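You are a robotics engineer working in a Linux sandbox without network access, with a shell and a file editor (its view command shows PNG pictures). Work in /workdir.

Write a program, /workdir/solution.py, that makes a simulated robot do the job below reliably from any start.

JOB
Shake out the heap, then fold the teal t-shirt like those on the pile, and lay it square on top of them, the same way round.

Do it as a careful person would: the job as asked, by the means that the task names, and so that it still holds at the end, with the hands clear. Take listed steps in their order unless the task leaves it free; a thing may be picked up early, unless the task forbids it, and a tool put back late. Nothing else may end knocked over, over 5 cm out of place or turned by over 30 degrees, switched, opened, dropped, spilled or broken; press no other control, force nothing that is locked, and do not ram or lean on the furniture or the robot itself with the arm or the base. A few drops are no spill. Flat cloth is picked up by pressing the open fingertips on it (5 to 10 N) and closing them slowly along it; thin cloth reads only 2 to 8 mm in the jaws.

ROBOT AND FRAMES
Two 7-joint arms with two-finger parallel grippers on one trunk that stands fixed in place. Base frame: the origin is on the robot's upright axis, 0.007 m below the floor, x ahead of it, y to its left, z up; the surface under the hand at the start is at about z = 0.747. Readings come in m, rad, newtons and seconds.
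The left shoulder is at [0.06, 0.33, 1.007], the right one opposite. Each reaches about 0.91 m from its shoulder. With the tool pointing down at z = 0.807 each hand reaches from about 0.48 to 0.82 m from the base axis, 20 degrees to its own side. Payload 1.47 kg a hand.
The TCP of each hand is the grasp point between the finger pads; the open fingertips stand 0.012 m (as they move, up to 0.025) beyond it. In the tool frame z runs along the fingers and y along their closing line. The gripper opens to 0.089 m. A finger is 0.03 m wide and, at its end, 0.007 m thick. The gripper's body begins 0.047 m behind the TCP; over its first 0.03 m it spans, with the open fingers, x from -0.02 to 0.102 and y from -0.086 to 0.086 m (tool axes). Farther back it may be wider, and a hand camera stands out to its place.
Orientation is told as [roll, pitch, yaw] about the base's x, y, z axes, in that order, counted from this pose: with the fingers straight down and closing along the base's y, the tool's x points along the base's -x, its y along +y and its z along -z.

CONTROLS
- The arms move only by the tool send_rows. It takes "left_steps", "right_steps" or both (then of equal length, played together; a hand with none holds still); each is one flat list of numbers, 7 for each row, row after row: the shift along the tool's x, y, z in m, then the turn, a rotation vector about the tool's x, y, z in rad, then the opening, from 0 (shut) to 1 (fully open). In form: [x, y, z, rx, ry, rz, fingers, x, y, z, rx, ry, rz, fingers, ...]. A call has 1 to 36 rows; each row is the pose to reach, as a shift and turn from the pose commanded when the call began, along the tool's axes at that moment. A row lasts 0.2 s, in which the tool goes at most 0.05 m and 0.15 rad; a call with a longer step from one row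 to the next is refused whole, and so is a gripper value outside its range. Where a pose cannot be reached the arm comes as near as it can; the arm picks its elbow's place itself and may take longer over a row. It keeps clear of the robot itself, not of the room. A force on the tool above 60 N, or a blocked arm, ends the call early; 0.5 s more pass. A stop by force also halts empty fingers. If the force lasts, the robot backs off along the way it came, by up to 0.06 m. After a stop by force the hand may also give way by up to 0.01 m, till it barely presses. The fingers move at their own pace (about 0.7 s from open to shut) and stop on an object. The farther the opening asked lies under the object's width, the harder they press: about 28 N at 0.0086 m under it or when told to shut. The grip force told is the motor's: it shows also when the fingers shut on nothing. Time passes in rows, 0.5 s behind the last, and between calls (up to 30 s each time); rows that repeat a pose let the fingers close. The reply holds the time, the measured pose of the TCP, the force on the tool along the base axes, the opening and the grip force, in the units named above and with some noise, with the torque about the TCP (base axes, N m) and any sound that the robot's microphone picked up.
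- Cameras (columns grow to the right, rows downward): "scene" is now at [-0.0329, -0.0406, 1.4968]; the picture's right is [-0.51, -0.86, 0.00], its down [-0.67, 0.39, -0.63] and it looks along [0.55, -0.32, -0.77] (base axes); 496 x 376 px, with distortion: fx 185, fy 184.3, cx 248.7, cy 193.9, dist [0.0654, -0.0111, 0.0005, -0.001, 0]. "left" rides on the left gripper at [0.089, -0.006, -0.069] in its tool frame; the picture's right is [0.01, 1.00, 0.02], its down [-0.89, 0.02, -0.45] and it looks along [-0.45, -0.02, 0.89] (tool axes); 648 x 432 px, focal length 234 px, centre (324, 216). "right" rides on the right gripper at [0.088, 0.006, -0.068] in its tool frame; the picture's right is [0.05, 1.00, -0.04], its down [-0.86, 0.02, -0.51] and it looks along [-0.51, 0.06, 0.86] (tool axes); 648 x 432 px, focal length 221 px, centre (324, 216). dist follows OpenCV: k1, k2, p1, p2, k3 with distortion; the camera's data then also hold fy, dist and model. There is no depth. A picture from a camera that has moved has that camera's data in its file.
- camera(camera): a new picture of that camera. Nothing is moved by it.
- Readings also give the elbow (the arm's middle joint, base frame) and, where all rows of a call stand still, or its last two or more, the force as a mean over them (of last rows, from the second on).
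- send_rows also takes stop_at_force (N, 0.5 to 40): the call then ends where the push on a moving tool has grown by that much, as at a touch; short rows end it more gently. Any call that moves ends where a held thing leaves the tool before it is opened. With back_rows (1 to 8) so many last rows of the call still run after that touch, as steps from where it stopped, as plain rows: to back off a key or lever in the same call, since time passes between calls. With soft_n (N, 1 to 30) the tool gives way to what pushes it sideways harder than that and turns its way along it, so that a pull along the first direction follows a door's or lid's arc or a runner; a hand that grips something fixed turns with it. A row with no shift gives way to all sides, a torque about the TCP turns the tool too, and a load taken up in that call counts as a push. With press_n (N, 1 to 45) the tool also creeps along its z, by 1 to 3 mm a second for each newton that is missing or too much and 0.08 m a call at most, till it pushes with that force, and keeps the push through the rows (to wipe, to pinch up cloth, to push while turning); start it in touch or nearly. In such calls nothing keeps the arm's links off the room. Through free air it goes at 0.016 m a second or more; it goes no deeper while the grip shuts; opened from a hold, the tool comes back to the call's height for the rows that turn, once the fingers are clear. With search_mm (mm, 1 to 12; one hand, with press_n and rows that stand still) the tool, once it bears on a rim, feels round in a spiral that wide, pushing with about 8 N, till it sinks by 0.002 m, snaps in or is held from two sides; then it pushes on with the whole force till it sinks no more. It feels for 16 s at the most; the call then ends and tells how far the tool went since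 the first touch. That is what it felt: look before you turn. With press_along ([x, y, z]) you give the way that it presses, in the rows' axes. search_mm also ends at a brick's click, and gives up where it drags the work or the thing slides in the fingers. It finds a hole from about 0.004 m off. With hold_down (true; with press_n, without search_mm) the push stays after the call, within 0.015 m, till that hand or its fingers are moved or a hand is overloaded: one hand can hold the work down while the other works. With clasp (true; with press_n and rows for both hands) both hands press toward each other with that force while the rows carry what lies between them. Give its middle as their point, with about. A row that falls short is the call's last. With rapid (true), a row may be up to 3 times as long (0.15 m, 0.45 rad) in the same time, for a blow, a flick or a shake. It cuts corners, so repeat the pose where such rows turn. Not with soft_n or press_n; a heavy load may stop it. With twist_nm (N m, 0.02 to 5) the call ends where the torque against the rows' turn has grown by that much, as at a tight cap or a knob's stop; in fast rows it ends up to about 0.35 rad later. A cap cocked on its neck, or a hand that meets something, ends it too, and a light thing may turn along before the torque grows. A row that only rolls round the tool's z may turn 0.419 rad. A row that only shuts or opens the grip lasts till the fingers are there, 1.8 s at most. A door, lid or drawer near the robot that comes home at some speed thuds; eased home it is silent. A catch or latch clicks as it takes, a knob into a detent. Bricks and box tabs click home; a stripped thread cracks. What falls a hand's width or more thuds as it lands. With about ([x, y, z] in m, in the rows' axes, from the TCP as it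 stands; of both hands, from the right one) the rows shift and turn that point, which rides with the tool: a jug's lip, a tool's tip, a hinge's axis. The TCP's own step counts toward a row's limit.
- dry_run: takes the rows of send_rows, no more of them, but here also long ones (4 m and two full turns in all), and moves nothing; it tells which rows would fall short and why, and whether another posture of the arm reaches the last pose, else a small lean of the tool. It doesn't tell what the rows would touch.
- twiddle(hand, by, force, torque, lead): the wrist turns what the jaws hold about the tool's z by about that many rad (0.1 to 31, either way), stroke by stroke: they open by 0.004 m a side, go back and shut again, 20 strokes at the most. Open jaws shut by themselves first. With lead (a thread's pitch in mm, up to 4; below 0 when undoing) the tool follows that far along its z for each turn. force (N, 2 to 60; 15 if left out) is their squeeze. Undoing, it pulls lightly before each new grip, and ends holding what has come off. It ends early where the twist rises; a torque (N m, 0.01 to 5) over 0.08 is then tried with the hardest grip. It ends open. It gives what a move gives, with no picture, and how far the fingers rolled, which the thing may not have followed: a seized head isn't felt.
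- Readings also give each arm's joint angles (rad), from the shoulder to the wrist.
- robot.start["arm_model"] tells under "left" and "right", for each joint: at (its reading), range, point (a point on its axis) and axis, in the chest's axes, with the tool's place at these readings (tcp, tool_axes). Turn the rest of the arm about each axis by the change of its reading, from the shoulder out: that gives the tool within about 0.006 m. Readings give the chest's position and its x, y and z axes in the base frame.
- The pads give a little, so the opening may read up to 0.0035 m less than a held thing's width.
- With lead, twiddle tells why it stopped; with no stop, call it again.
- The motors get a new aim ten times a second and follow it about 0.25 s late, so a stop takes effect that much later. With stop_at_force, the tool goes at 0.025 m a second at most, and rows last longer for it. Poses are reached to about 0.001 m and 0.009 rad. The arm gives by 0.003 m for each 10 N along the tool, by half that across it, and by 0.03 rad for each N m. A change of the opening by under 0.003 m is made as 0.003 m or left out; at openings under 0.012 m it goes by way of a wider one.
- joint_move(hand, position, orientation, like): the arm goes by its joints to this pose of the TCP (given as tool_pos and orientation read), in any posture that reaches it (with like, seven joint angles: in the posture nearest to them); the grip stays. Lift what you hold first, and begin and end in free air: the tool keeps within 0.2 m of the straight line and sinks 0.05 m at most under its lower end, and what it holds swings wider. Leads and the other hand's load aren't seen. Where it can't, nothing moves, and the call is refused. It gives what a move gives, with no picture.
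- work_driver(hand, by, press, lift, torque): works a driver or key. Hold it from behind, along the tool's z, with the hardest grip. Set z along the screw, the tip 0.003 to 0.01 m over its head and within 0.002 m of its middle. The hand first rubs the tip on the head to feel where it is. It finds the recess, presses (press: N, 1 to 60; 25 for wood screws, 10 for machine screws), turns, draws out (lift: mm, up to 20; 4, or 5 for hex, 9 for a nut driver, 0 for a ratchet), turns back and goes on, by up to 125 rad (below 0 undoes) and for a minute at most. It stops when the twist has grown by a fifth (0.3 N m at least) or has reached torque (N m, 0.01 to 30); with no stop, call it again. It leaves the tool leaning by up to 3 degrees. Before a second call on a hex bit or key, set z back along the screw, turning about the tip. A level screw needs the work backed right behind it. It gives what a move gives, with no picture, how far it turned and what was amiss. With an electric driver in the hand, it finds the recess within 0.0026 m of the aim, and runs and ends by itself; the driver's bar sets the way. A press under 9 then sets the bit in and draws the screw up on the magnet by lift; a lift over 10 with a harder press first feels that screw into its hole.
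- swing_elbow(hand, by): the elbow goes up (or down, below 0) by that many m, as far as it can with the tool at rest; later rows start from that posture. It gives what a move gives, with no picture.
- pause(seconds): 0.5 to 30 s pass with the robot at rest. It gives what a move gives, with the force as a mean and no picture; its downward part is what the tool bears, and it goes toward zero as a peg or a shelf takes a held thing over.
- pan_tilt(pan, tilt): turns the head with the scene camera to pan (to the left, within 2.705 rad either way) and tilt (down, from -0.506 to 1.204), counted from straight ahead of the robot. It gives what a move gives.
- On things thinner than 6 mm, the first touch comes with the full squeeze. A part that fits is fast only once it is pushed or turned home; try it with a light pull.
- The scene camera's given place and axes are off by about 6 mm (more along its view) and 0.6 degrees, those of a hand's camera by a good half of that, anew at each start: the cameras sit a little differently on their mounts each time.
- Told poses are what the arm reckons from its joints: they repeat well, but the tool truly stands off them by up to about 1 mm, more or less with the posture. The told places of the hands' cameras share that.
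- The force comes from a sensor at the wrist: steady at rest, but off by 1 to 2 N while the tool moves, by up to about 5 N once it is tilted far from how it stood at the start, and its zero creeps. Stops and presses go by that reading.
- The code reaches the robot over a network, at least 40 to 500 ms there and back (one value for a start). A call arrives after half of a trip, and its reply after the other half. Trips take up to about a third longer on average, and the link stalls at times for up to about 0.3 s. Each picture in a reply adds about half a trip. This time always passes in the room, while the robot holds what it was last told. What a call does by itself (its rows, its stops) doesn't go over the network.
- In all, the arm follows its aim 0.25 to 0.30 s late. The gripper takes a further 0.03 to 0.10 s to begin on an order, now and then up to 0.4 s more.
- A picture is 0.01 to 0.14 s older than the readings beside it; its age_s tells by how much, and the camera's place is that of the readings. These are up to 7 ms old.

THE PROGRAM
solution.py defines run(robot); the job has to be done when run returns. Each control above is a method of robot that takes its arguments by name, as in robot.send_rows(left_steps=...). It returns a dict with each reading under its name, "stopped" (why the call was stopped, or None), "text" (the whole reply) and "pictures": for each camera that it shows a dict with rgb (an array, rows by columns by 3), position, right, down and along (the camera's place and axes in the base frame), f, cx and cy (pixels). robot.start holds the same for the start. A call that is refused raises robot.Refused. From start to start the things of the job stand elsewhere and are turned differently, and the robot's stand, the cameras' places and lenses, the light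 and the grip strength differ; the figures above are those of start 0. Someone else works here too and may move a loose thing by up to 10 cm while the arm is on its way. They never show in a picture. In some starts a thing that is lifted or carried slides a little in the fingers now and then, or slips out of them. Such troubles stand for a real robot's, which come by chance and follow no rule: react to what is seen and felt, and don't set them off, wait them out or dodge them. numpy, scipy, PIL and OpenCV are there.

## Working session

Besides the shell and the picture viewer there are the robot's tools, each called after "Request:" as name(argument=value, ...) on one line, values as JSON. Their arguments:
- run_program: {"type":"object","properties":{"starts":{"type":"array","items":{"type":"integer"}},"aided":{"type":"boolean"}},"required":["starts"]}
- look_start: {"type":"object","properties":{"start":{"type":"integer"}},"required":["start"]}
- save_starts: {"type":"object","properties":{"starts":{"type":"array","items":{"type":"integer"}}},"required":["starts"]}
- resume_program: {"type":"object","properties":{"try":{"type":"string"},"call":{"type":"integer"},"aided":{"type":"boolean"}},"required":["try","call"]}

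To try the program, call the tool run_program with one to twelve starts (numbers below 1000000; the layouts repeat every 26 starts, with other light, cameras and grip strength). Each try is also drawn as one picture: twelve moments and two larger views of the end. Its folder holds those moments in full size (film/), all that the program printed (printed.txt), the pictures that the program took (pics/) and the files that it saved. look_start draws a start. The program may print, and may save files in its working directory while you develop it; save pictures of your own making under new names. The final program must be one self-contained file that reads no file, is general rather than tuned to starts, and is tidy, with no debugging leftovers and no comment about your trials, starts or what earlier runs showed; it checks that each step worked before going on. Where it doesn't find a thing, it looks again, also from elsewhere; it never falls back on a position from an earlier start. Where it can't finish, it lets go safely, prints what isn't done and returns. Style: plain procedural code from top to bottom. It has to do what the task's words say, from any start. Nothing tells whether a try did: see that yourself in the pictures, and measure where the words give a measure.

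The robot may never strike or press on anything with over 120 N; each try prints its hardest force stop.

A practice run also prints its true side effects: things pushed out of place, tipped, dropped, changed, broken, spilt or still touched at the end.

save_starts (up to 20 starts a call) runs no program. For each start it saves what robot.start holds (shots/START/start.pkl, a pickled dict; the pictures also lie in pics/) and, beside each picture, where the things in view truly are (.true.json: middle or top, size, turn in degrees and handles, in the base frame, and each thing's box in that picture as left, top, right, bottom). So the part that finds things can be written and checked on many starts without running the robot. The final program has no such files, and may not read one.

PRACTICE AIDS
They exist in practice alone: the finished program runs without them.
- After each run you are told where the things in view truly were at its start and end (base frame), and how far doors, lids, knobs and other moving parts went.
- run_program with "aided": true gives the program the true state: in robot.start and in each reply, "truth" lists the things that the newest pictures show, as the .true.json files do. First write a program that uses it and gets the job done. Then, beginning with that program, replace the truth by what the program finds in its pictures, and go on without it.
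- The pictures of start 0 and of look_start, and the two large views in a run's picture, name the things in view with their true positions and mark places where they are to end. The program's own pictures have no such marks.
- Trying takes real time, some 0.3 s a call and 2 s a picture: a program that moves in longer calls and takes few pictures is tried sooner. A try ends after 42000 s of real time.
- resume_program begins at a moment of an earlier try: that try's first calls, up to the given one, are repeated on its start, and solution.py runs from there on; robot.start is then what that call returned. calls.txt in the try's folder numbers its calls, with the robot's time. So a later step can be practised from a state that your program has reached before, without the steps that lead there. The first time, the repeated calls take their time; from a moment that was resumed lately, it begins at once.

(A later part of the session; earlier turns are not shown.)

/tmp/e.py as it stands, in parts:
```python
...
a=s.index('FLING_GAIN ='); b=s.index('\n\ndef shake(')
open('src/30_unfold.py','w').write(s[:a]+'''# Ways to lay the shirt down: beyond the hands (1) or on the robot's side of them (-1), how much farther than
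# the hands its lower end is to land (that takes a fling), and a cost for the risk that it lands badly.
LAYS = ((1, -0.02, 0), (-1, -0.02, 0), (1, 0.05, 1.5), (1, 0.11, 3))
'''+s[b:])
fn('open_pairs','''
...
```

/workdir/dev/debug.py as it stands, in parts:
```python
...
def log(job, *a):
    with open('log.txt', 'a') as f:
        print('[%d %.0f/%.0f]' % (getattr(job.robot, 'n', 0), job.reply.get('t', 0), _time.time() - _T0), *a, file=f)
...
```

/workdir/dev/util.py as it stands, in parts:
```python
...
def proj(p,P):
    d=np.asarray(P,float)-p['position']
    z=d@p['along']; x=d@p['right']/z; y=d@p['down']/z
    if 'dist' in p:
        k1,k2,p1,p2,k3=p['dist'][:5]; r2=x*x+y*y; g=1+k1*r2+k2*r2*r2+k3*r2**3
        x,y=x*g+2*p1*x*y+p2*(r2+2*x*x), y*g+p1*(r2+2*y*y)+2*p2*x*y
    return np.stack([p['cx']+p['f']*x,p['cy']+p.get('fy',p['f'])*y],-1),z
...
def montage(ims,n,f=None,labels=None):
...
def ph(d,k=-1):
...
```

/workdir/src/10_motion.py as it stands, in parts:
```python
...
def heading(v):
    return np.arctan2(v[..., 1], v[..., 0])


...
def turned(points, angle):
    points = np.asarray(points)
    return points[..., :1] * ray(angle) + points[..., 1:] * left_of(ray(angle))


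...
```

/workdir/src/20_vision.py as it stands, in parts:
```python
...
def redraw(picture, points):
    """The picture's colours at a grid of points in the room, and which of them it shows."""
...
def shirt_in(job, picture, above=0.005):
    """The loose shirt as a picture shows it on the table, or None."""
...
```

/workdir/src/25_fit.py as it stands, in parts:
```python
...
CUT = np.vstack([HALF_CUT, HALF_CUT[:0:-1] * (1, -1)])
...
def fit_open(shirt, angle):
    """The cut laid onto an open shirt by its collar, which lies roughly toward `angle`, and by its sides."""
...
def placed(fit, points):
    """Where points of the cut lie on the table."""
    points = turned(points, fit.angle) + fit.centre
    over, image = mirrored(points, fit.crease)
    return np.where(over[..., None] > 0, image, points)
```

```bash
cd /workdir && python3 dev/seq.py 0.9 6 0.29 028_start78:13,19,30,40 028_start79:13,22 028_start80:13,24,35,45 028_start81:13,23,32,45 028_start85:17,24 028_start86:10,21 028_start87:12,18,27,35 028_start88:14,22 028_start89:10,21,32,40 028_start84:20,28; grep -h "NEAT\|PILE" runs/028_start{78,80,81,87,89}/log.txt | cut -c1-150
```

```text
[13 30/24] PILE [0.414 0.051] -0.13205958834390508 0.20892553570873906 0.1740129942986742 print [0.371 0.069]
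[87 276/2841] NEAT? [0.096 1.108 0.327 0.764] 0.4142410501101777 0.19616767924661604
[187 586/6307] NEAT? [0.094 1.198 0.675 0.847] 0.42139527734049204 0.19796584986923432
[15 30/26] PILE [0.494 0.073] -0.06254288291418675 0.21401910872659397 0.1781440407544049 print [0.45  0.089]
[104 278/2770] NEAT? [0.287 0.836 0.716 1.03 ] 0.41697215843821567 0.19486323864646726
[189 504/4788] NEAT? [0.063 0.589 0.175 0.526] 0.4256033140240053 0.18992933119119676
[200 531/5098] PILE [0.494 0.073] -0.057532282327411366 0.21405009341382375 0.17811942688579627 print [0.449 0.089]
[203 536/5104] NEAT? [0.414 1.354 0.371 0.749] 0.22050650882965767 0.20520145703965986
[13 31/25] PILE [ 0.563 -0.042] 0.48281884104791484 0.20962704282078115 0.17466244965319533 print [ 0.518 -0.052]
[101 296/2826] NEAT? [0.049 1.401 0.667 0.84 ] 0.42111774571641114 0.20268214103529425
[200 594/5652] NEAT? [0.123 0.31  0.334 0.709] 0.41462481393643363 0.18086948962539257
[211 623/6185] PILE [ 0.577 -0.14 ] 0.041551158204888416 0.2467213559729875 0.3835200728824409 print [ 0.536 -0.133]
[214 627/6190] PILE [ 0.578 -0.141] 0.02550171238999388 0.25083305884078366 0.3878707586032364 print [ 0.536 -0.135]
[217 632/6195] PILE [ 0.578 -0.142] 0.0389400018006425 0.251641774370964 0.3901974420495292 print [ 0.536 -0.136]
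[13 31/26] PILE [ 0.424 -0.052] 0.7434626406147622 0.2110342430575721 0.17650157565878588 print [ 0.383 -0.072]
[81 246/2458] NEAT? [0.22  1.643 0.516 1.003] 0.4304262145213743 0.20936534258800849
[165 500/4835] NEAT? [0.624 0.129 0.569 0.474] 0.3983839660290974 0.17393156624712297
[177 532/5250] PILE [ 0.424 -0.052] 0.7459884202915532 0.21115374716494967 0.17615406538719613 print [ 0.383 -0.072]
[194 589/5938] NEAT? [0.262 0.362 0.224 1.056] 0.23148010518214626 0.18339697539291006
[206 619/6741] PILE [ 0.425 -0.049] 0.6393899312653706 0.23871442717660335 0.1998090396749126 print [ 0.362 -0.052]
[13 29/24] PILE [ 0.426 -0.065] 0.2911852682960543 0.2119980646781785 0.17716991265350185 print [ 0.38  -0.067]
[92 261/2406] NEAT? [0.071 1.266 0.653 0.659] 0.4212879698946864 0.20248126238897513
[186 548/5240] NEAT? [0.76  0.983 0.787 0.745] 0.3950015397034151 0.1968288568142159
[197 576/5637] PILE [ 0.427 -0.065] 0.2962643880165632 0.21156559621255838 0.17638133866108852 print [ 0.38  -0.067]
[215 634/6456] NEAT? [0.164 1.504 0.262 0.686] 0.22990483567685424 0.20646755550855894
```

View /workdir/view/a.png

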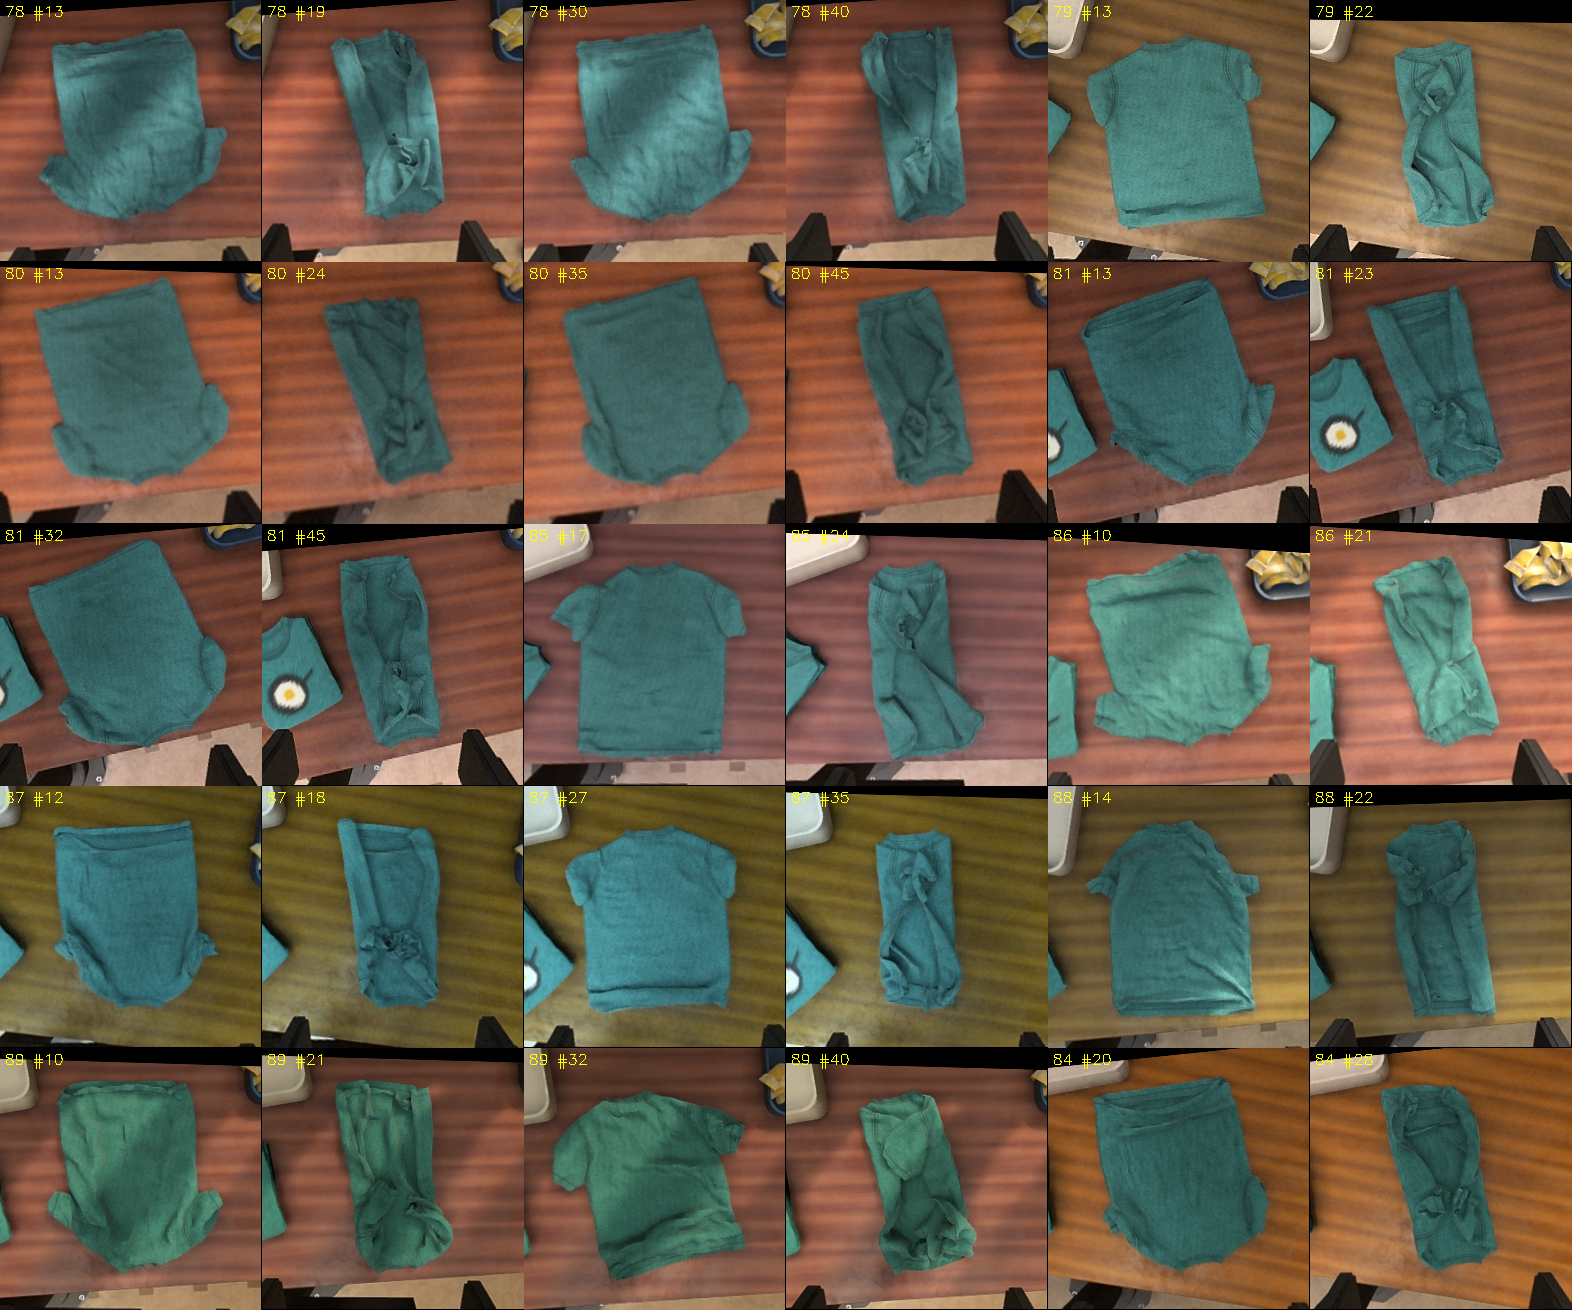

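```bash
cd /workdir && python3 dev/seq.py 1.4 5 0.2 028_start80:45,49 028_start86:21,26 028_start89:40,46 028_start81:45,-1 028_start87:35,39,41,-1 028_start88:22,26,28,-1 028_start78:40,43 028_start84:28,31; for r in 78:193 84:150; do grep -A1 -B3 "^\[${r#*:} " runs/028_start${r%:*}/log.txt | cut -c1-420; done
```

```text
[192 596/6495] photo 42 right {'own_corners': [[0.683, -0.282, 0.749], [0.733, -0.44, 0.781], [0.475, -0.428, 0.764], [0.451, -0.374, 0.763]], 'neck': [0.388, -0.407, 0.809], 'lies_open': 0.44, 'top_z': 0.826}
[192 596/6495] UP? right 0.0 1.0
[192 596/6495] HALVE 1 -1 0.15 [ 0.345 -0.364  0.371 -0.5  ] [ 0.684 -0.312  0.699 -0.449]
[193 599/6579]  mv l [ 0.239 -0.382  0.845 -1.381  0.057 -0.309] F[0.2, 0.6, 0.1] g6.3:4 r [ 0.235 -0.517  0.848 -1.379 -0.023  0.115] F[1.1, 0.4, -0.5] g3.6:27  !! None ['left hand out of reach, approached as far as the arm can: row 7 (row 7: the arm would meet the other arm; short by 0.03 m and 0.0 rad)']
[194 601/6628]  mv l [ 0.24  -0.381  0.845 -1.38   0.058 -0.309] F[0.1, 0.7, -0.1] g40.3:0  
[149 495/5147] photo 30 right {'own_corners': [[0.718, -0.298, 0.764], [0.701, -0.371, 0.766], [0.481, -0.436, 0.767], [0.488, -0.368, 0.775]], 'neck': [0.4, -0.407, 0.802], 'lies_open': 0.43, 'top_z': 0.818}
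[149 495/5147] UP? right 0.0 1.0
[149 495/5147] HALVE 1 -1 0.15 [ 0.355 -0.352  0.386 -0.486] [ 0.67  -0.277  0.697 -0.412]
[150 499/5248]  mv l [ 0.232 -0.381  0.844 -1.343  0.071 -0.304] F[0.7, -0.9, 1.2] g2.3:28 r [ 0.251 -0.512  0.844 -1.339 -0.026  0.112] F[-0.4, 0.2, 0.0] g3.9:28  !! None ['left hand out of reach, approached as far as the arm can: row 7 (row 7: the arm would meet the other arm; short by 0.01 m and 0.0 rad)']
[151 502/5311]  mv l [ 0.23  -0.381  0.845 -1.343  0.071 -0.304] F[0.8, -0.5, 1.4] g39.6:0  
```

View /workdir/view/a.png

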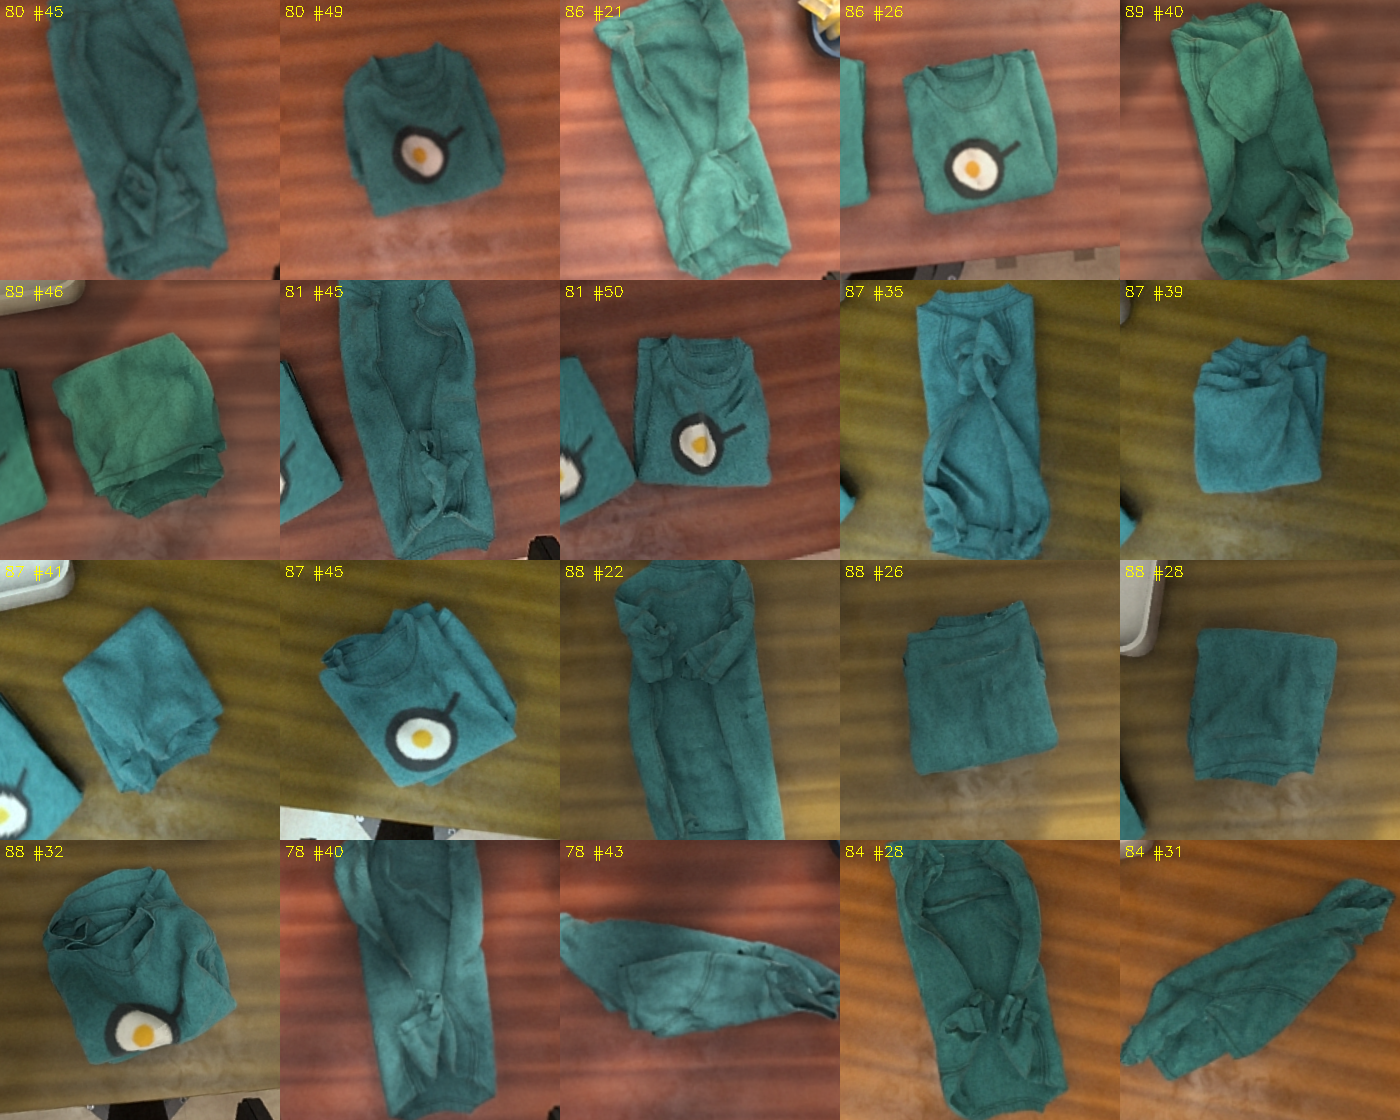

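```bash
cd /workdir && MARK=1 python3 dev/seq.py 1.15 5 0.28 028_start80:34,35,37,39,41 028_start86:9,10,12,14,16 028_start87:11,12,14,16,18 028_start79:11,13,15,17,19;  grep -h "SIDE\|PULL\|photo" runs/028_start79/log.txt | cut -c1-90 | sed -n 11,34p
```

```text
[62 210/2250] photo 11 scene {'own_corners': [[0.498, -0.391, 1.29], [0.5, -0.062, 1.288],
[68 228/2405] photo 12 right {'own_corners': [[0.317, -0.475, 0.749], [0.264, -0.17, 0.75]
[70 230/2407] photo 13 right {'own_corners': [[0.317, -0.475, 0.749], [0.264, -0.17, 0.75]
[70 230/2407] SIDE 1 0.075 0.09787799827244159
[74 240/2546] photo 14 right {'own_corners': [[0.317, -0.475, 0.749], [0.308, -0.156, 0.75
[74 240/2546] PULL 0.0005 0.001 beyond 0.07091724011310824
[77 245/2587] photo 15 right {'own_corners': [[0.317, -0.475, 0.749], [0.308, -0.156, 0.75
[79 247/2590] photo 16 right {'own_corners': [[0.317, -0.475, 0.749], [0.308, -0.156, 0.75
[79 247/2590] SIDE 1 0.075 -0.007338216702045375
[79 247/2590] SIDE 1 -0.17443299855291844 0.061710949571803425
[83 256/2687] photo 17 right {'own_corners': [[0.318, -0.471, 0.749], [0.318, -0.257, 0.77
[83 256/2687] PULL 0.00019999999999999996 0.0003999999999999999 beyond 0.0337109495718034
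[86 261/2726] photo 18 right {'own_corners': [[0.318, -0.471, 0.749], [0.321, -0.274, 0.77
[86 261/2726] SIDE 1 -0.17443299855291844 -0.00025189559253213645
[86 261/2726] SIDE -1 0.075 0.10790138517622783
[90 271/2870] photo 19 right {'own_corners': [[0.358, -0.457, 0.75], [0.322, -0.275, 0.77]
[90 271/2870] PULL 0.005899999999999997 0.011799999999999995 beyond 0.08120157601883937
[94 278/2952] photo 20 right {'own_corners': [[0.358, -0.457, 0.75], [0.322, -0.275, 0.77]
[94 278/2952] SIDE -1 0.075 -0.009196037195783768
[94 278/2952] SIDE -1 -0.17443299855291844 0.05639331114084006
[98 287/3050] photo 21 right {'own_corners': [[0.345, -0.362, 0.763], [0.322, -0.275, 0.76
[98 287/3050] PULL 0.0 0.0 beyond 0.028393311140840094
[101 292/3096] photo 22 right {'own_corners': [[0.334, -0.391, 0.765], [0.321, -0.274, 0.7
[101 292/3096] SIDE -1 -0.17443299855291844 -0.001298074243548275
```

View /workdir/view/a.png

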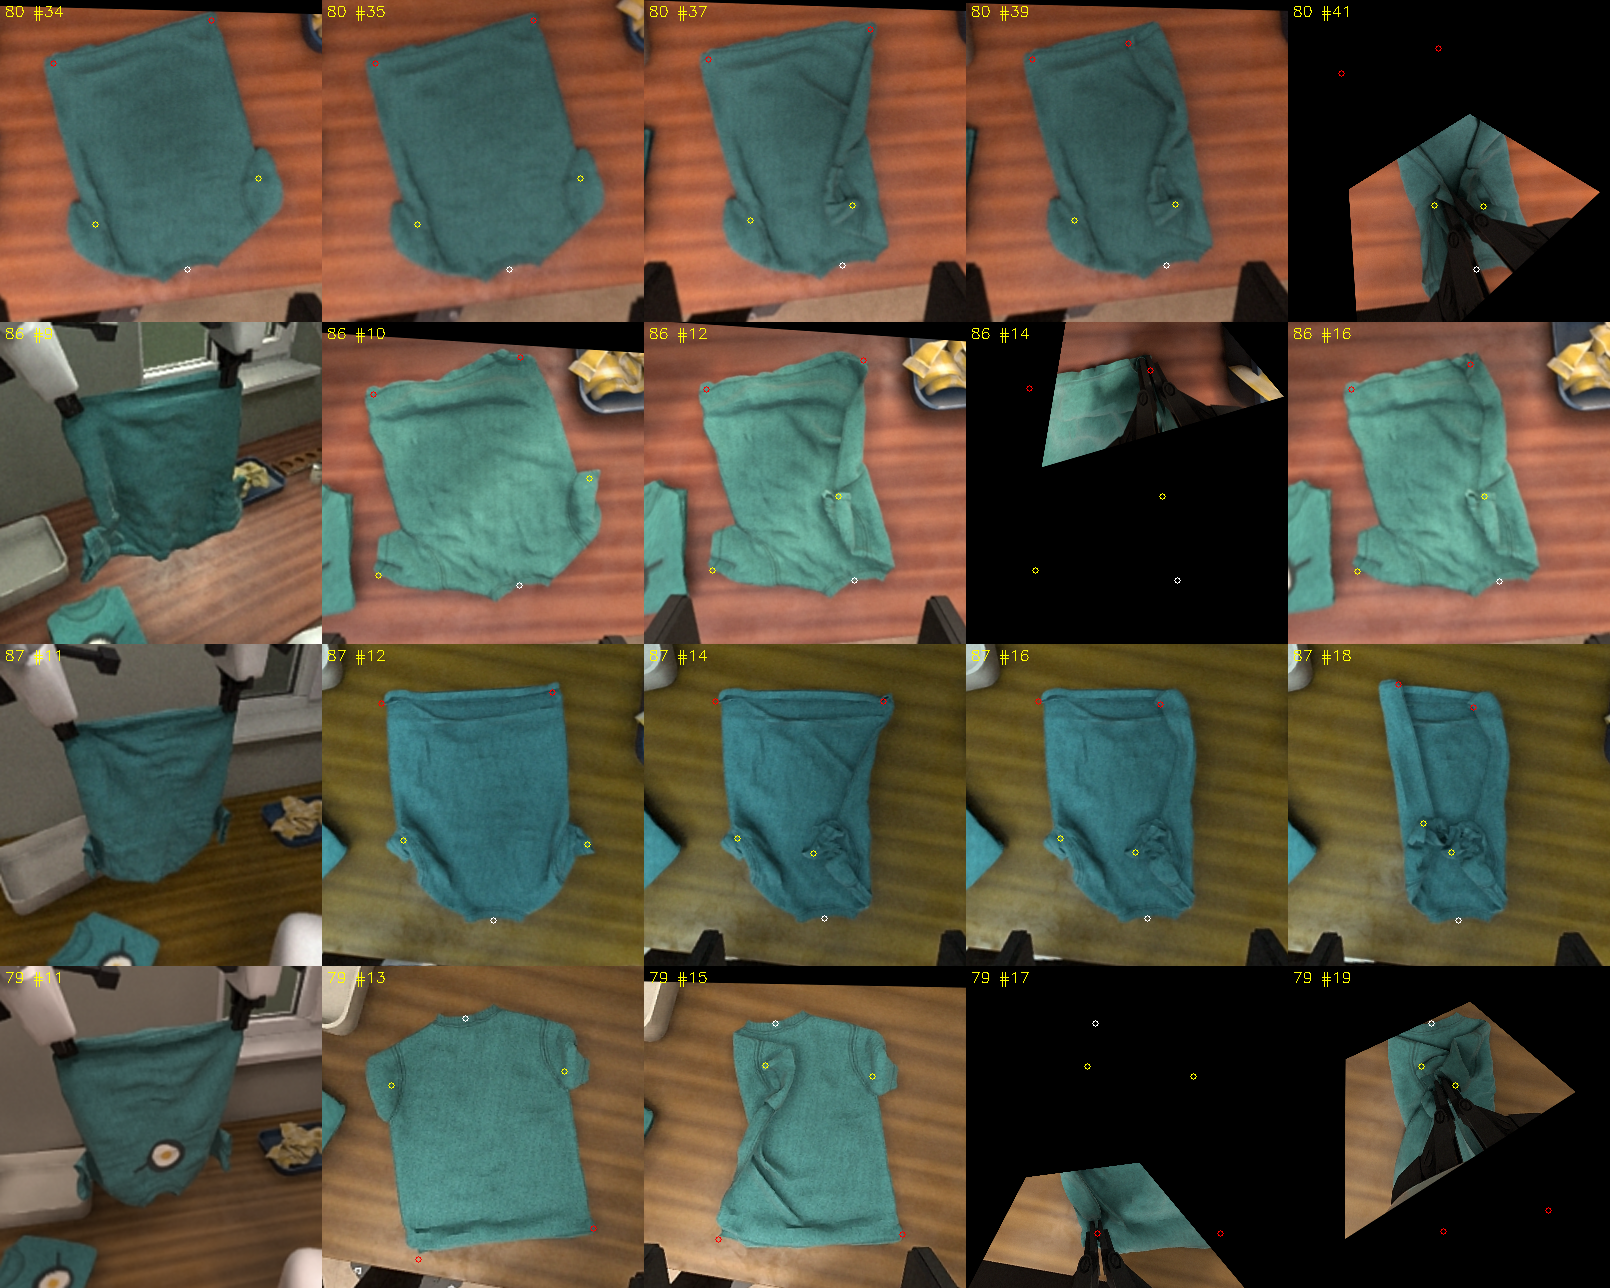

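```bash
cd /workdir && cat > dev/t_thick.py <<'E'
import sys,glob,re,gzip,pickle,numpy as np
for d in sorted(glob.glob('/workdir/runs/%s*'%sys.argv[1])):
    P=pickle.load(gzip.open(sorted(glob.glob(d+'/ph*.pkl'))[3])); tb=P['job']['table']; out=[]; last=None
    for l in open(d+'/log.txt'):
        if ' photo ' in l and 'top_z' in l: last=eval(l[l.index('{'):])
        for w in ('OPEN?','NEAT?'):
            if w in l and last: out.append('%s%.0f/%d'%(w[0],1000*(last['top_z']-tb),100*last['lies_open']))
    print(d[-10:],' '.join(out[-12:]),'end',round(1000*(last['top_z']-tb)))
E
python3 dev/t_thick.py 028; python3 dev/t_thick.py 024; python3 - <<'E'
import gzip,pickle
P=pickle.load(gzip.open('/workdir/runs/028_start86/ph025.pkl'))
for t in P['truth']: print(t)
print(P['job']['table'], P['job']['mount'])
E
cat dev/t_fit.py dev/util.py | head -70
```

```text
28_start78 O34/84 N60/50 O29/87 N39/50 end 59
28_start79 O36/87 N46/47 end 48
28_start80 O27/89 N43/48 O33/86 N35/50 N45/28 end 567
28_start81 O33/86 N38/54 O38/90 N46/48 end 44
28_start82 O26/92 end 50
28_start83 O36/83 O32/83 O32/78 O31/76 O39/72 O32/73 O31/69 O31/70 O32/71 O35/71 end 35
28_start84 O33/69 O40/75 O34/84 N36/50 end 32
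28_start85 O33/89 N40/50 end 54
28_start86 O32/86 N55/48 N40/28 end 569
28_start87 O38/80 N39/52 O32/85 N48/44 N37/26 end 72
28_start88 O39/82 N44/52 N40/27 end 99
28_start89 O35/80 N42/54 O39/90 O43/83 N72/46 N42/30 end 580
024_start1 N36/51 N44/28 end 79
{'name': 'teal t-shirt', 'centre': [0.534, -0.371, 0.747], 'corners': [[0.433, -0.305, 0.751], [0.466, -0.477, 0.747], [0.664, -0.444, 0.738], [0.622, -0.26, 0.741]], 'top_z': 0.777, 'own_corners': [[0.623, -0.317, 0.747], [0.644, -0.4, 0.738], [0.521, -0.4, 0.736], [0.476, -0.345, 0.758]], 'lies_open': 0.28, 'neck': [0.639, -0.351, 0.742]}
0.7311000499999833 (array([ 0.0885,  0.0016, -0.0621]), np.float64(0.35797068752723044))
from util import *
exec(src())
def draw(shirt,lines=(),pts=(),half=160,sc=1):
    im=cv2.resize(shirt.colours.clip(0,255).astype('u1'),None,fx=sc,fy=sc,interpolation=cv2.INTER_CUBIC)
    for l,c in zip(lines,[(255,255,0),(255,0,255),(255,255,255)]): cv2.polylines(im,[np.rint((to_cells(l)+.5)*sc-.5).astype('i4')],True,c,1)
    for p in pts: cv2.circle(im,tuple(int(v) for v in (to_cells(p)+.5)*sc),3,(255,0,0),-1)
    c=(to_cells(shirt.centre)*sc).astype(int); h=int(half*sc)
    return np.ascontiguousarray(np.pad(im,((h,h),(h,h),(0,0)))[c[1]:c[1]+2*h,c[0]:c[0]+2*h].transpose(1,0,2)[::-1,::-1])
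if __name__=='__main__':
    ims=[];L=[]
    for s in (0,1,2,3,5,8,9,10,12):
        job,p,T=ph(f'006_start{s}')
        sh=shirt_in(job,p); t=time.time()
        a=fit_cut(sh,True); b=fit_cut(sh,False)
        print(s,a.error,b.error,time.time()-t,area(sh.mask)/area(CUT_MASK),T['lies_open'],sh.whole)
        ims.append(draw(sh,[placed(a,CUT_EDGE)],[q[:2] for q in T['own_corners']]));L.append(s)
    job,p,T=ph('006_start6'); ims.append(cv2.resize(p['rgb'],(320,213)));L.append(6)
    job,p,T=ph('006_start9'); ims.append(cv2.resize(p['rgb'],(320,213)));L.append(9)
    montage(ims,4,'view/a.png',L)
import numpy as np, cv2, pickle, json, glob
def proj(p,P):
    d=np.asarray(P,float)-p['position']
    z=d@p['along']; x=d@p['right']/z; y=d@p['down']/z
    if 'dist' in p:
        k1,k2,p1,p2,k3=p['dist'][:5]; r2=x*x+y*y; g=1+k1*r2+k2*r2*r2+k3*r2**3
        x,y=x*g+2*p1*x*y+p2*(r2+2*x*x), y*g+p1*(r2+2*y*y)+2*p2*x*y
    return np.stack([p['cx']+p['f']*x,p['cy']+p.get('fy',p['f'])*y],-1),z
def ortho(p,z,x0=0.15,x1=0.95,y0=-0.9,y1=0.4,res=0.002):
    X,Y=np.meshgrid(np.arange(x1,x0,-res),np.arange(y1,y0,-res),indexing='ij')
    uv,d=proj(p,np.stack([X,Y,X*0+z],-1)); uv[d<0]=-1
    return cv2.remap(p['rgb'],uv[...,0].astype('f4'),uv[...,1].astype('f4'),cv2.INTER_LINEAR)
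def loadpic(f):
    p=json.load(open(f.replace('.png','.json')))
    p={k:(np.array(v) if isinstance(v,list) else v) for k,v in p.items()}
    p['rgb']=cv2.imread(f)[...,::-1].copy(); return p
def montage(ims,n,f=None,labels=None):
    h=max(i.shape[0] for i in ims); w=max(i.shape[1] for i in ims)
    m=np.zeros((h*((len(ims)+n-1)//n),w*n,3),'u1')
    for k,i in enumerate(ims):
        if i.ndim==2: i=np.dstack([i]*3)
        m[k//n*h:k//n*h+i.shape[0],k%n*w:k%n*w+i.shape[1]]=i
        if labels: cv2.putText(m,str(labels[k]),(k%n*w+4,k//n*h+16),0,0.5,(255,255,0),1)
    if f: cv2.imwrite(f,m[...,::-1])
    return m
import gzip,re,os,sys,time
from types import SimpleNamespace
def src():
    return ''.join(l for f in sorted(glob.glob('/workdir/src/*.py')) for l in open(f) if not l.rstrip().endswith('#D'))
def ph(d,k=-1):
    f=sorted(glob.glob(f'/workdir/runs/{d}/ph*.pkl'))[k] if k<0 else f'/workdir/runs/{d}/ph{k:03d}.pkl'
    P=pickle.load(gzip.open(f)); job=SimpleNamespace(**P['job']); job.reply=P['reply']
    if hasattr(job,'pile'):
        free=job.free&~job.pile.mask
        job.room=(cv2.distanceTransform(free.astype('u1'),2,5)-cv2.distanceTransform((~free).astype('u1'),2,5))*.002
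        job.elbowroom=cv2.distanceTransform((~(job.top&~job.free)).astype('u1'),2,5)*.002
        ob=job.top&~free; job.gangway=(cv2.distanceTransform((~ob).astype('u1'),2,5)-cv2.distanceTransform(ob.astype('u1'),2,5))*.002
    T=[t for t in P['truth'] if t['name']=='teal t-shirt']
    return job,P['picture'],(T[0] if T else None)
np.set_printoptions(precision=3,suppress=True,linewidth=200)
```

```bash
cd /workdir && grep -v " photo " runs/028_start82/log.txt | awk '/AIM/{f=1} f' | head -14 | cut -c1-330; python3 - <<'E'
from PIL import Image
im=Image.open('/workdir/runs/028_start82/film.png'); print(im.size); im.resize((im.width*3//4,im.height*3//4)).save('/workdir/view/b.png')
E
```

```text
[111 340/3598] AIM 3.445495235593434 1.53570586909586 [ 0.637 -0.371] 0.23882616850559346 0.4149192242655498 0.1617229308796888 [-0.018  0.063  0.057 -0.049 -0.046] [3.942 2.061 0.987]
[112 348/3620]  mv l [ 0.66  -0.309  0.798 -2.163  0.838 -1.214] F[2.8, 3.3, 15.8] g47.6:0 r [ 0.602 -0.424  0.77  -2.151  0.066  0.097] F[0.0, 0.0, 0.3] g49.7:0  !! None ['the left forearm leant on something, up to 44 N']
[113 350/3665]  mv l [ 0.656 -0.306  0.771 -2.151  0.451 -0.791] F[0.0, 0.1, 3.0] g49.9:0 r [ 0.603 -0.424  0.761 -2.159  0.07   0.105] F[-0.5, 0.4, 3.4] g49.7:1 {'press_n': 4} !! None ['left hand out of reach, approached as far as the arm can: row 8 (row 8: the arm is stretched; short by 0.0 m and 0.0 rad)', 'the left forearm l
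[114 352/3679]  mv l [ 0.656 -0.305  0.893 -2.149  0.457 -0.794] F[-0.1, 1.0, 1.3] g49.7:0 r [ 0.603 -0.424  0.891 -2.159  0.07   0.105] F[0.3, -0.3, 0.4] g49.7:0  
[115 357/3683]  mv l [ 0.402  0.251  1.121 -0.238 -0.002 -0.001] F[-0.1, 0.3, 0.5] g88.3:0  
[116 359/3684]  mv l [ 0.4    0.249  1.12  -0.229 -0.001  0.002] F[-0.4, 0.5, 0.7] g88.3:0 {'joint': 1} 
[117 364/3688]  mv r [ 0.552 -0.311  1.092  0.001  0.275 -0.004] F[0.6, 0.0, 0.1] g87.6:0  
[118 364/3689] AIM 3.178652766621571 1.4762094097009275 [ 0.635 -0.367] 0.26962189247316193 0.403980234304818 0.16214457089760181 [-0.016  0.066  0.017 -0.05  -0.046] [3.497 1.834 0.882]
[119 371/3712]  mv l [ 0.668 -0.297  0.8   -2.111  0.803 -1.224] F[-0.3, 1.2, 1.5] g51.5:0 r [ 0.602 -0.421  0.77  -2.124  0.066  0.1  ] F[0.2, 0.0, 0.1] g49.2:0  !! stopped in row 29 (left hand): the force on the tool passed its limit at 72 N (the readings are from after the stop); the commanded pose is now the measured one ['t
[120 373/3727]  mv l [ 0.665 -0.297  0.888 -2.111  0.799 -1.223] F[-0.3, 1.1, 1.0] g51.5:0 r [ 0.603 -0.421  0.892 -2.124  0.066  0.1  ] F[0.1, -0.2, -0.2] g49.2:0  !! None ['the left forearm leant on something, up to 21 N']
[121 380/3734]  mv l [ 0.4    0.25   1.12  -0.238  0.005  0.003] F[-0.1, 0.5, 0.1] g88.8:0  
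[122 384/3737]  mv r [ 0.567 -0.371  1.092  0.001  0.284 -0.002] F[0.2, -0.2, 0.0] g88.8:0  
[124 387/3740]  mv r [ 0.439 -0.102  1.003 -0.003  0.281  0.004] F[0.3, -0.4, 0.3] g88.8:0  
[125 388/3741]  mv r [ 0.44  -0.103  1.002 -0.003  0.281  0.004] F[0.3, -0.1, 0.3] g88.8:0 {'joint': 1} 
(1280, 1000)
```

```bash
cd /workdir && tail -22 runs/028_start88/log.txt | grep -v photo | cut -c1-230; ls runs/028_start88/pics | tail -12; ls runs/028_start88/pics | wc -l; python3 - <<'E'
import sys; sys.path.insert(0,'dev')
from util import *
ims=[];L=[]
for d,ks in (('028_start88',(29,30,31,32)),('028_start87',(42,43,44,45))):
    for k in ks:
        job,p,T=ph(d,k); im=p['rgb']
        if im.shape[1]==496:
            c=proj(p,T['centre'])[0].astype(int); im=cv2.resize(np.pad(im,((90,90),(90,90),(0,0)))[c[1]+30:c[1]+150,c[0]:c[0]+180],(390,260),interpolation=cv2.INTER_CUBIC)
        ims.append(cv2.resize(im,(390,260)));L.append(d[-2:]+' %d'%k)
montage(ims,4,'view/a.png',L)
E
```

```text
[122 379/3547]  mv r [ 0.465 -0.238  1.102  0.003  0.316 -0.001] F[0.5, -1.5, -0.2] g88.8:0  
[123 379/3548] AIM 0.03163692545039273 0.008061130188440955 [ 0.54  -0.252] 2.9823485068497053 0.2231662743893731 0.19213225253034594 [ 0.009  0.009  0.04  -0.05   0.061] [0.    0.    0.004]
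[123 379/3548] NEAT? [0.334 0.645 0.487 0.626] 0.2231662743893731 0.19213225253034594
[124 385/3561]  mv l [ 0.47  -0.174  0.782 -1.693  0.113 -0.324] F[-0.8, 0.4, 0.6] g50.0:0 r [ 0.457 -0.306  0.78  -1.684  0.161  0.095] F[-0.2, -0.7, 0.5] g50.5:0  
[125 388/3623]  mv l [ 0.497 -0.181  0.779 -1.69   0.118 -0.334] F[-2.5, -0.4, 8.3] g8.4:24 r [ 0.482 -0.311  0.775 -1.694  0.174  0.091] F[-2.3, -0.7, 7.2] g5.7:18 {'press_n': 7} 
[126 389/3665]  mv l [ 0.539 -0.18   0.824 -1.686 -0.039 -0.294] F[-0.3, -0.1, -0.1] g8.1:22 r [ 0.523 -0.318  0.827 -1.684  0.008  0.113] F[-0.6, 0.2, 0.2] g5.1:17  
[127 389/3671] UP? left 0.0 1.0
[128 389/3681] UP? right 0.0 1.0
[129 395/3781]  mv l [ 0.261  0.014  1.03  -1.159  0.121 -0.277] F[-0.2, 0.2, 0.1] g7.6:22 r [ 0.315 -0.107  1.026 -1.162 -0.047  0.098] F[-0.5, -0.1, -0.1] g4.9:28  
[131 399/3880]  mv l [ 0.439  0.104  0.822 -1.15   0.124 -0.281] F[-1.1, -0.4, 1.2] g7.6:22 r [ 0.494 -0.019  0.821 -1.156 -0.046  0.103] F[-1.0, 0.0, 0.8] g4.9:28  
[132 402/3933]  mv l [ 0.502  0.134  0.892 -1.151  0.124 -0.278] F[-0.1, 0.3, 0.4] g30.0:0 r [ 0.557  0.012  0.89  -1.157 -0.047  0.103] F[-0.7, 0.0, -0.1] g30.0:0  
[133 405/3935]  mv l [ 0.4    0.251  1.119 -0.236 -0.002 -0.007] F[-0.5, 0.1, -0.2] g86.7:0  
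[134 409/3938]  mv r [0.359 0.028 1.052 0.001 0.323 0.002] F[0.7, -2.2, -0.4] g87.2:0  
[135 410/3939]  mv r [ 0.359  0.028  1.052 -0.     0.321  0.002] F[0.5, -1.6, -0.1] g87.2:0 {'joint': 1} 
[137 412/3941]  mv l [ 0.4    0.251  1.119 -0.238 -0.002 -0.007] F[-0.7, 0.1, -0.4] g86.7:0  
[138 413/3942]  mv r [ 0.359  0.028  1.052 -0.001  0.321  0.002] F[0.6, -1.9, 0.1] g87.2:0  
[139 417/3945]  mv r [ 0.421 -0.501  1.152 -0.438 -0.004 -0.003] F[0.0, 0.1, 0.0] g87.2:0  
148_right.json
148_right.png
156_right.json
156_right.png
160_left.json
160_left.png
161_right.json
161_right.png
163_scene.json
163_scene.png
169_right.json
169_right.png
70
```

View /workdir/view/a.png

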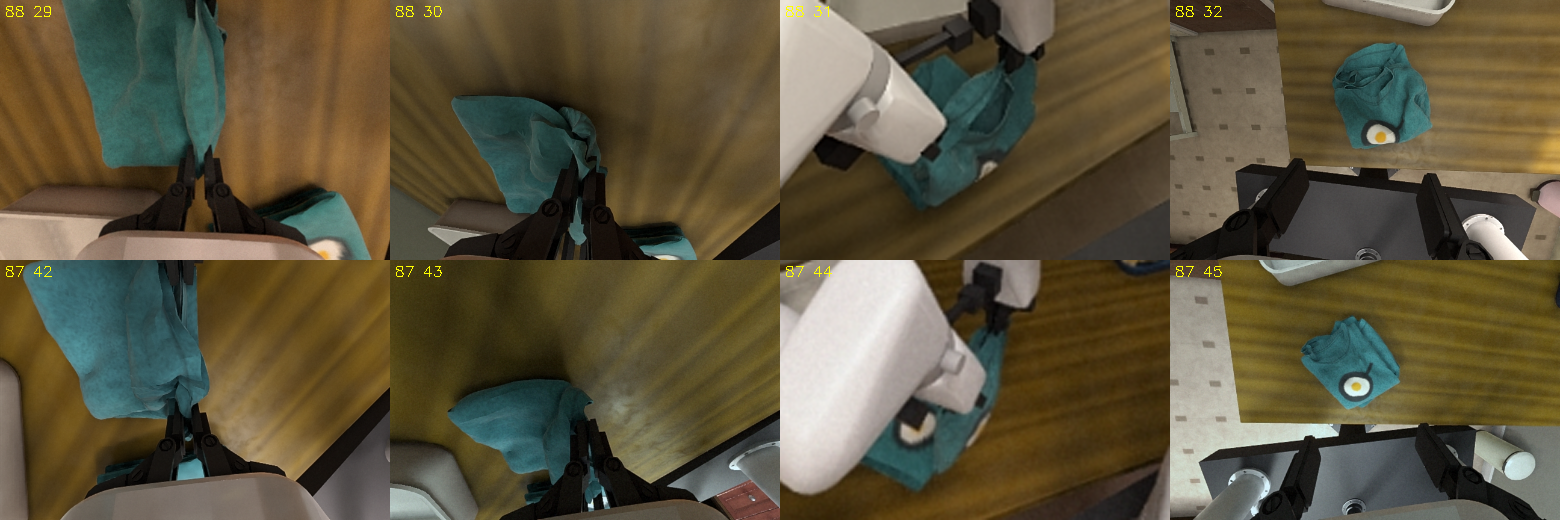

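```bash
cd /workdir && cat > dev/t_open2.py <<'E'
from t_fit import *
ims=[];L=[]
for a in sys.argv[1:]:
    d,ks=a.split(':')
    for k in ks.split(','):
        job,p,T=ph(d,int(k)); sh=shirt_in(job,p)
        c=np.array(T['own_corners'])[:,:2]; ang=heading(np.array(T['neck'][:2])-c[:2].mean(0))
        fit=fit_open(sh,ang)
        g=np.dstack(np.meshgrid(np.arange(0.26,-0.25,-0.0015),np.arange(0.28,-0.28,-0.0015),indexing='ij'))
        im=redraw(p,np.insert(placed(fit,g),2,job.table+0.005,axis=-1))[0]
        im=np.clip((im/np.median(im[...,1][100:240,130:240]))**1.5*130,0,255).astype('u1').copy()
        px=lambda q:np.rint(((0.26,0.28)-q)[...,::-1]/0.0015).astype('i4')
        cv2.polylines(im,[px(CUT)],True,(255,255,0),1)
        for q in turned(np.vstack([c,T['neck'][:2]])-fit.centre,-fit.angle): cv2.circle(im,tuple(int(v) for v in px(q)),3,(255,0,0),1)
        ims.append(im);L.append(d[-2:]+' #'+k)
montage(ims,4,'view/a.png',L)
E
python3 dev/t_open2.py 028_start78:13 028_start80:13,35 028_start81:13,32 028_start82:14 028_start83:12,18 028_start84:20 028_start85:17 028_start88:14 028_start89:10
```

```text
(no output)
```

View /workdir/view/a.png

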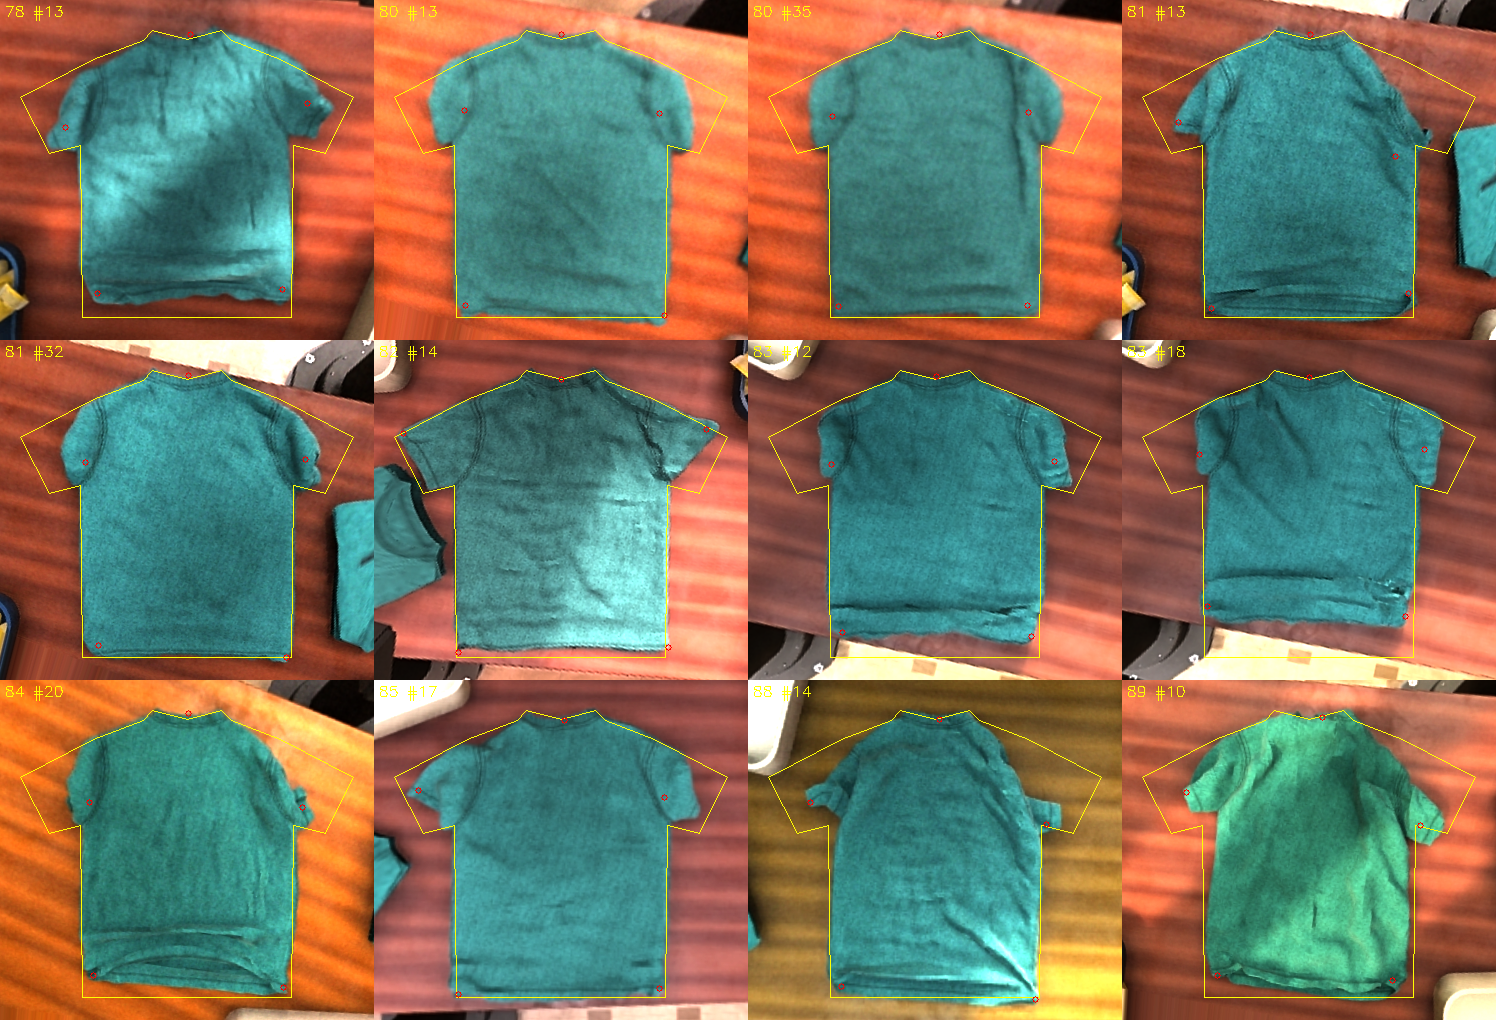

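```bash
cd /workdir && ls -t dev old | head -70 | tr '\n' ' '; grep -l "def slide\|def shove\|def drag" -r dev old; python3 dev/seq.py 0.8 6 0.31 028_start78:9,11 028_start79:9,10 028_start80:9,11,30,32 028_start81:9,10 028_start82:11,12 028_start83:8,9 028_start85:13,14 028_start87:9,10 028_start88:9,11 028_start89:26,27,7,8 028_start86:7,8 028_start84:7,8,15,16
```

```text
dev: t_open2.py t_thick.py t_open.py story.py debug.py t_rec.py data.py x_arms.py mock.py names.py variant.py key.sh xx.py util.py res.py x_direct.py x.py raw.py x_final.py fin.py t_plan.py a.py seq.py e6.py lg.sh e5.py pinches.py t_hang.py ed.py t_fit.py show.py e4.py t_survey.py e3.py e2.py e1.py lib0.py  old: src_026 src_007 dev/e6.py
```

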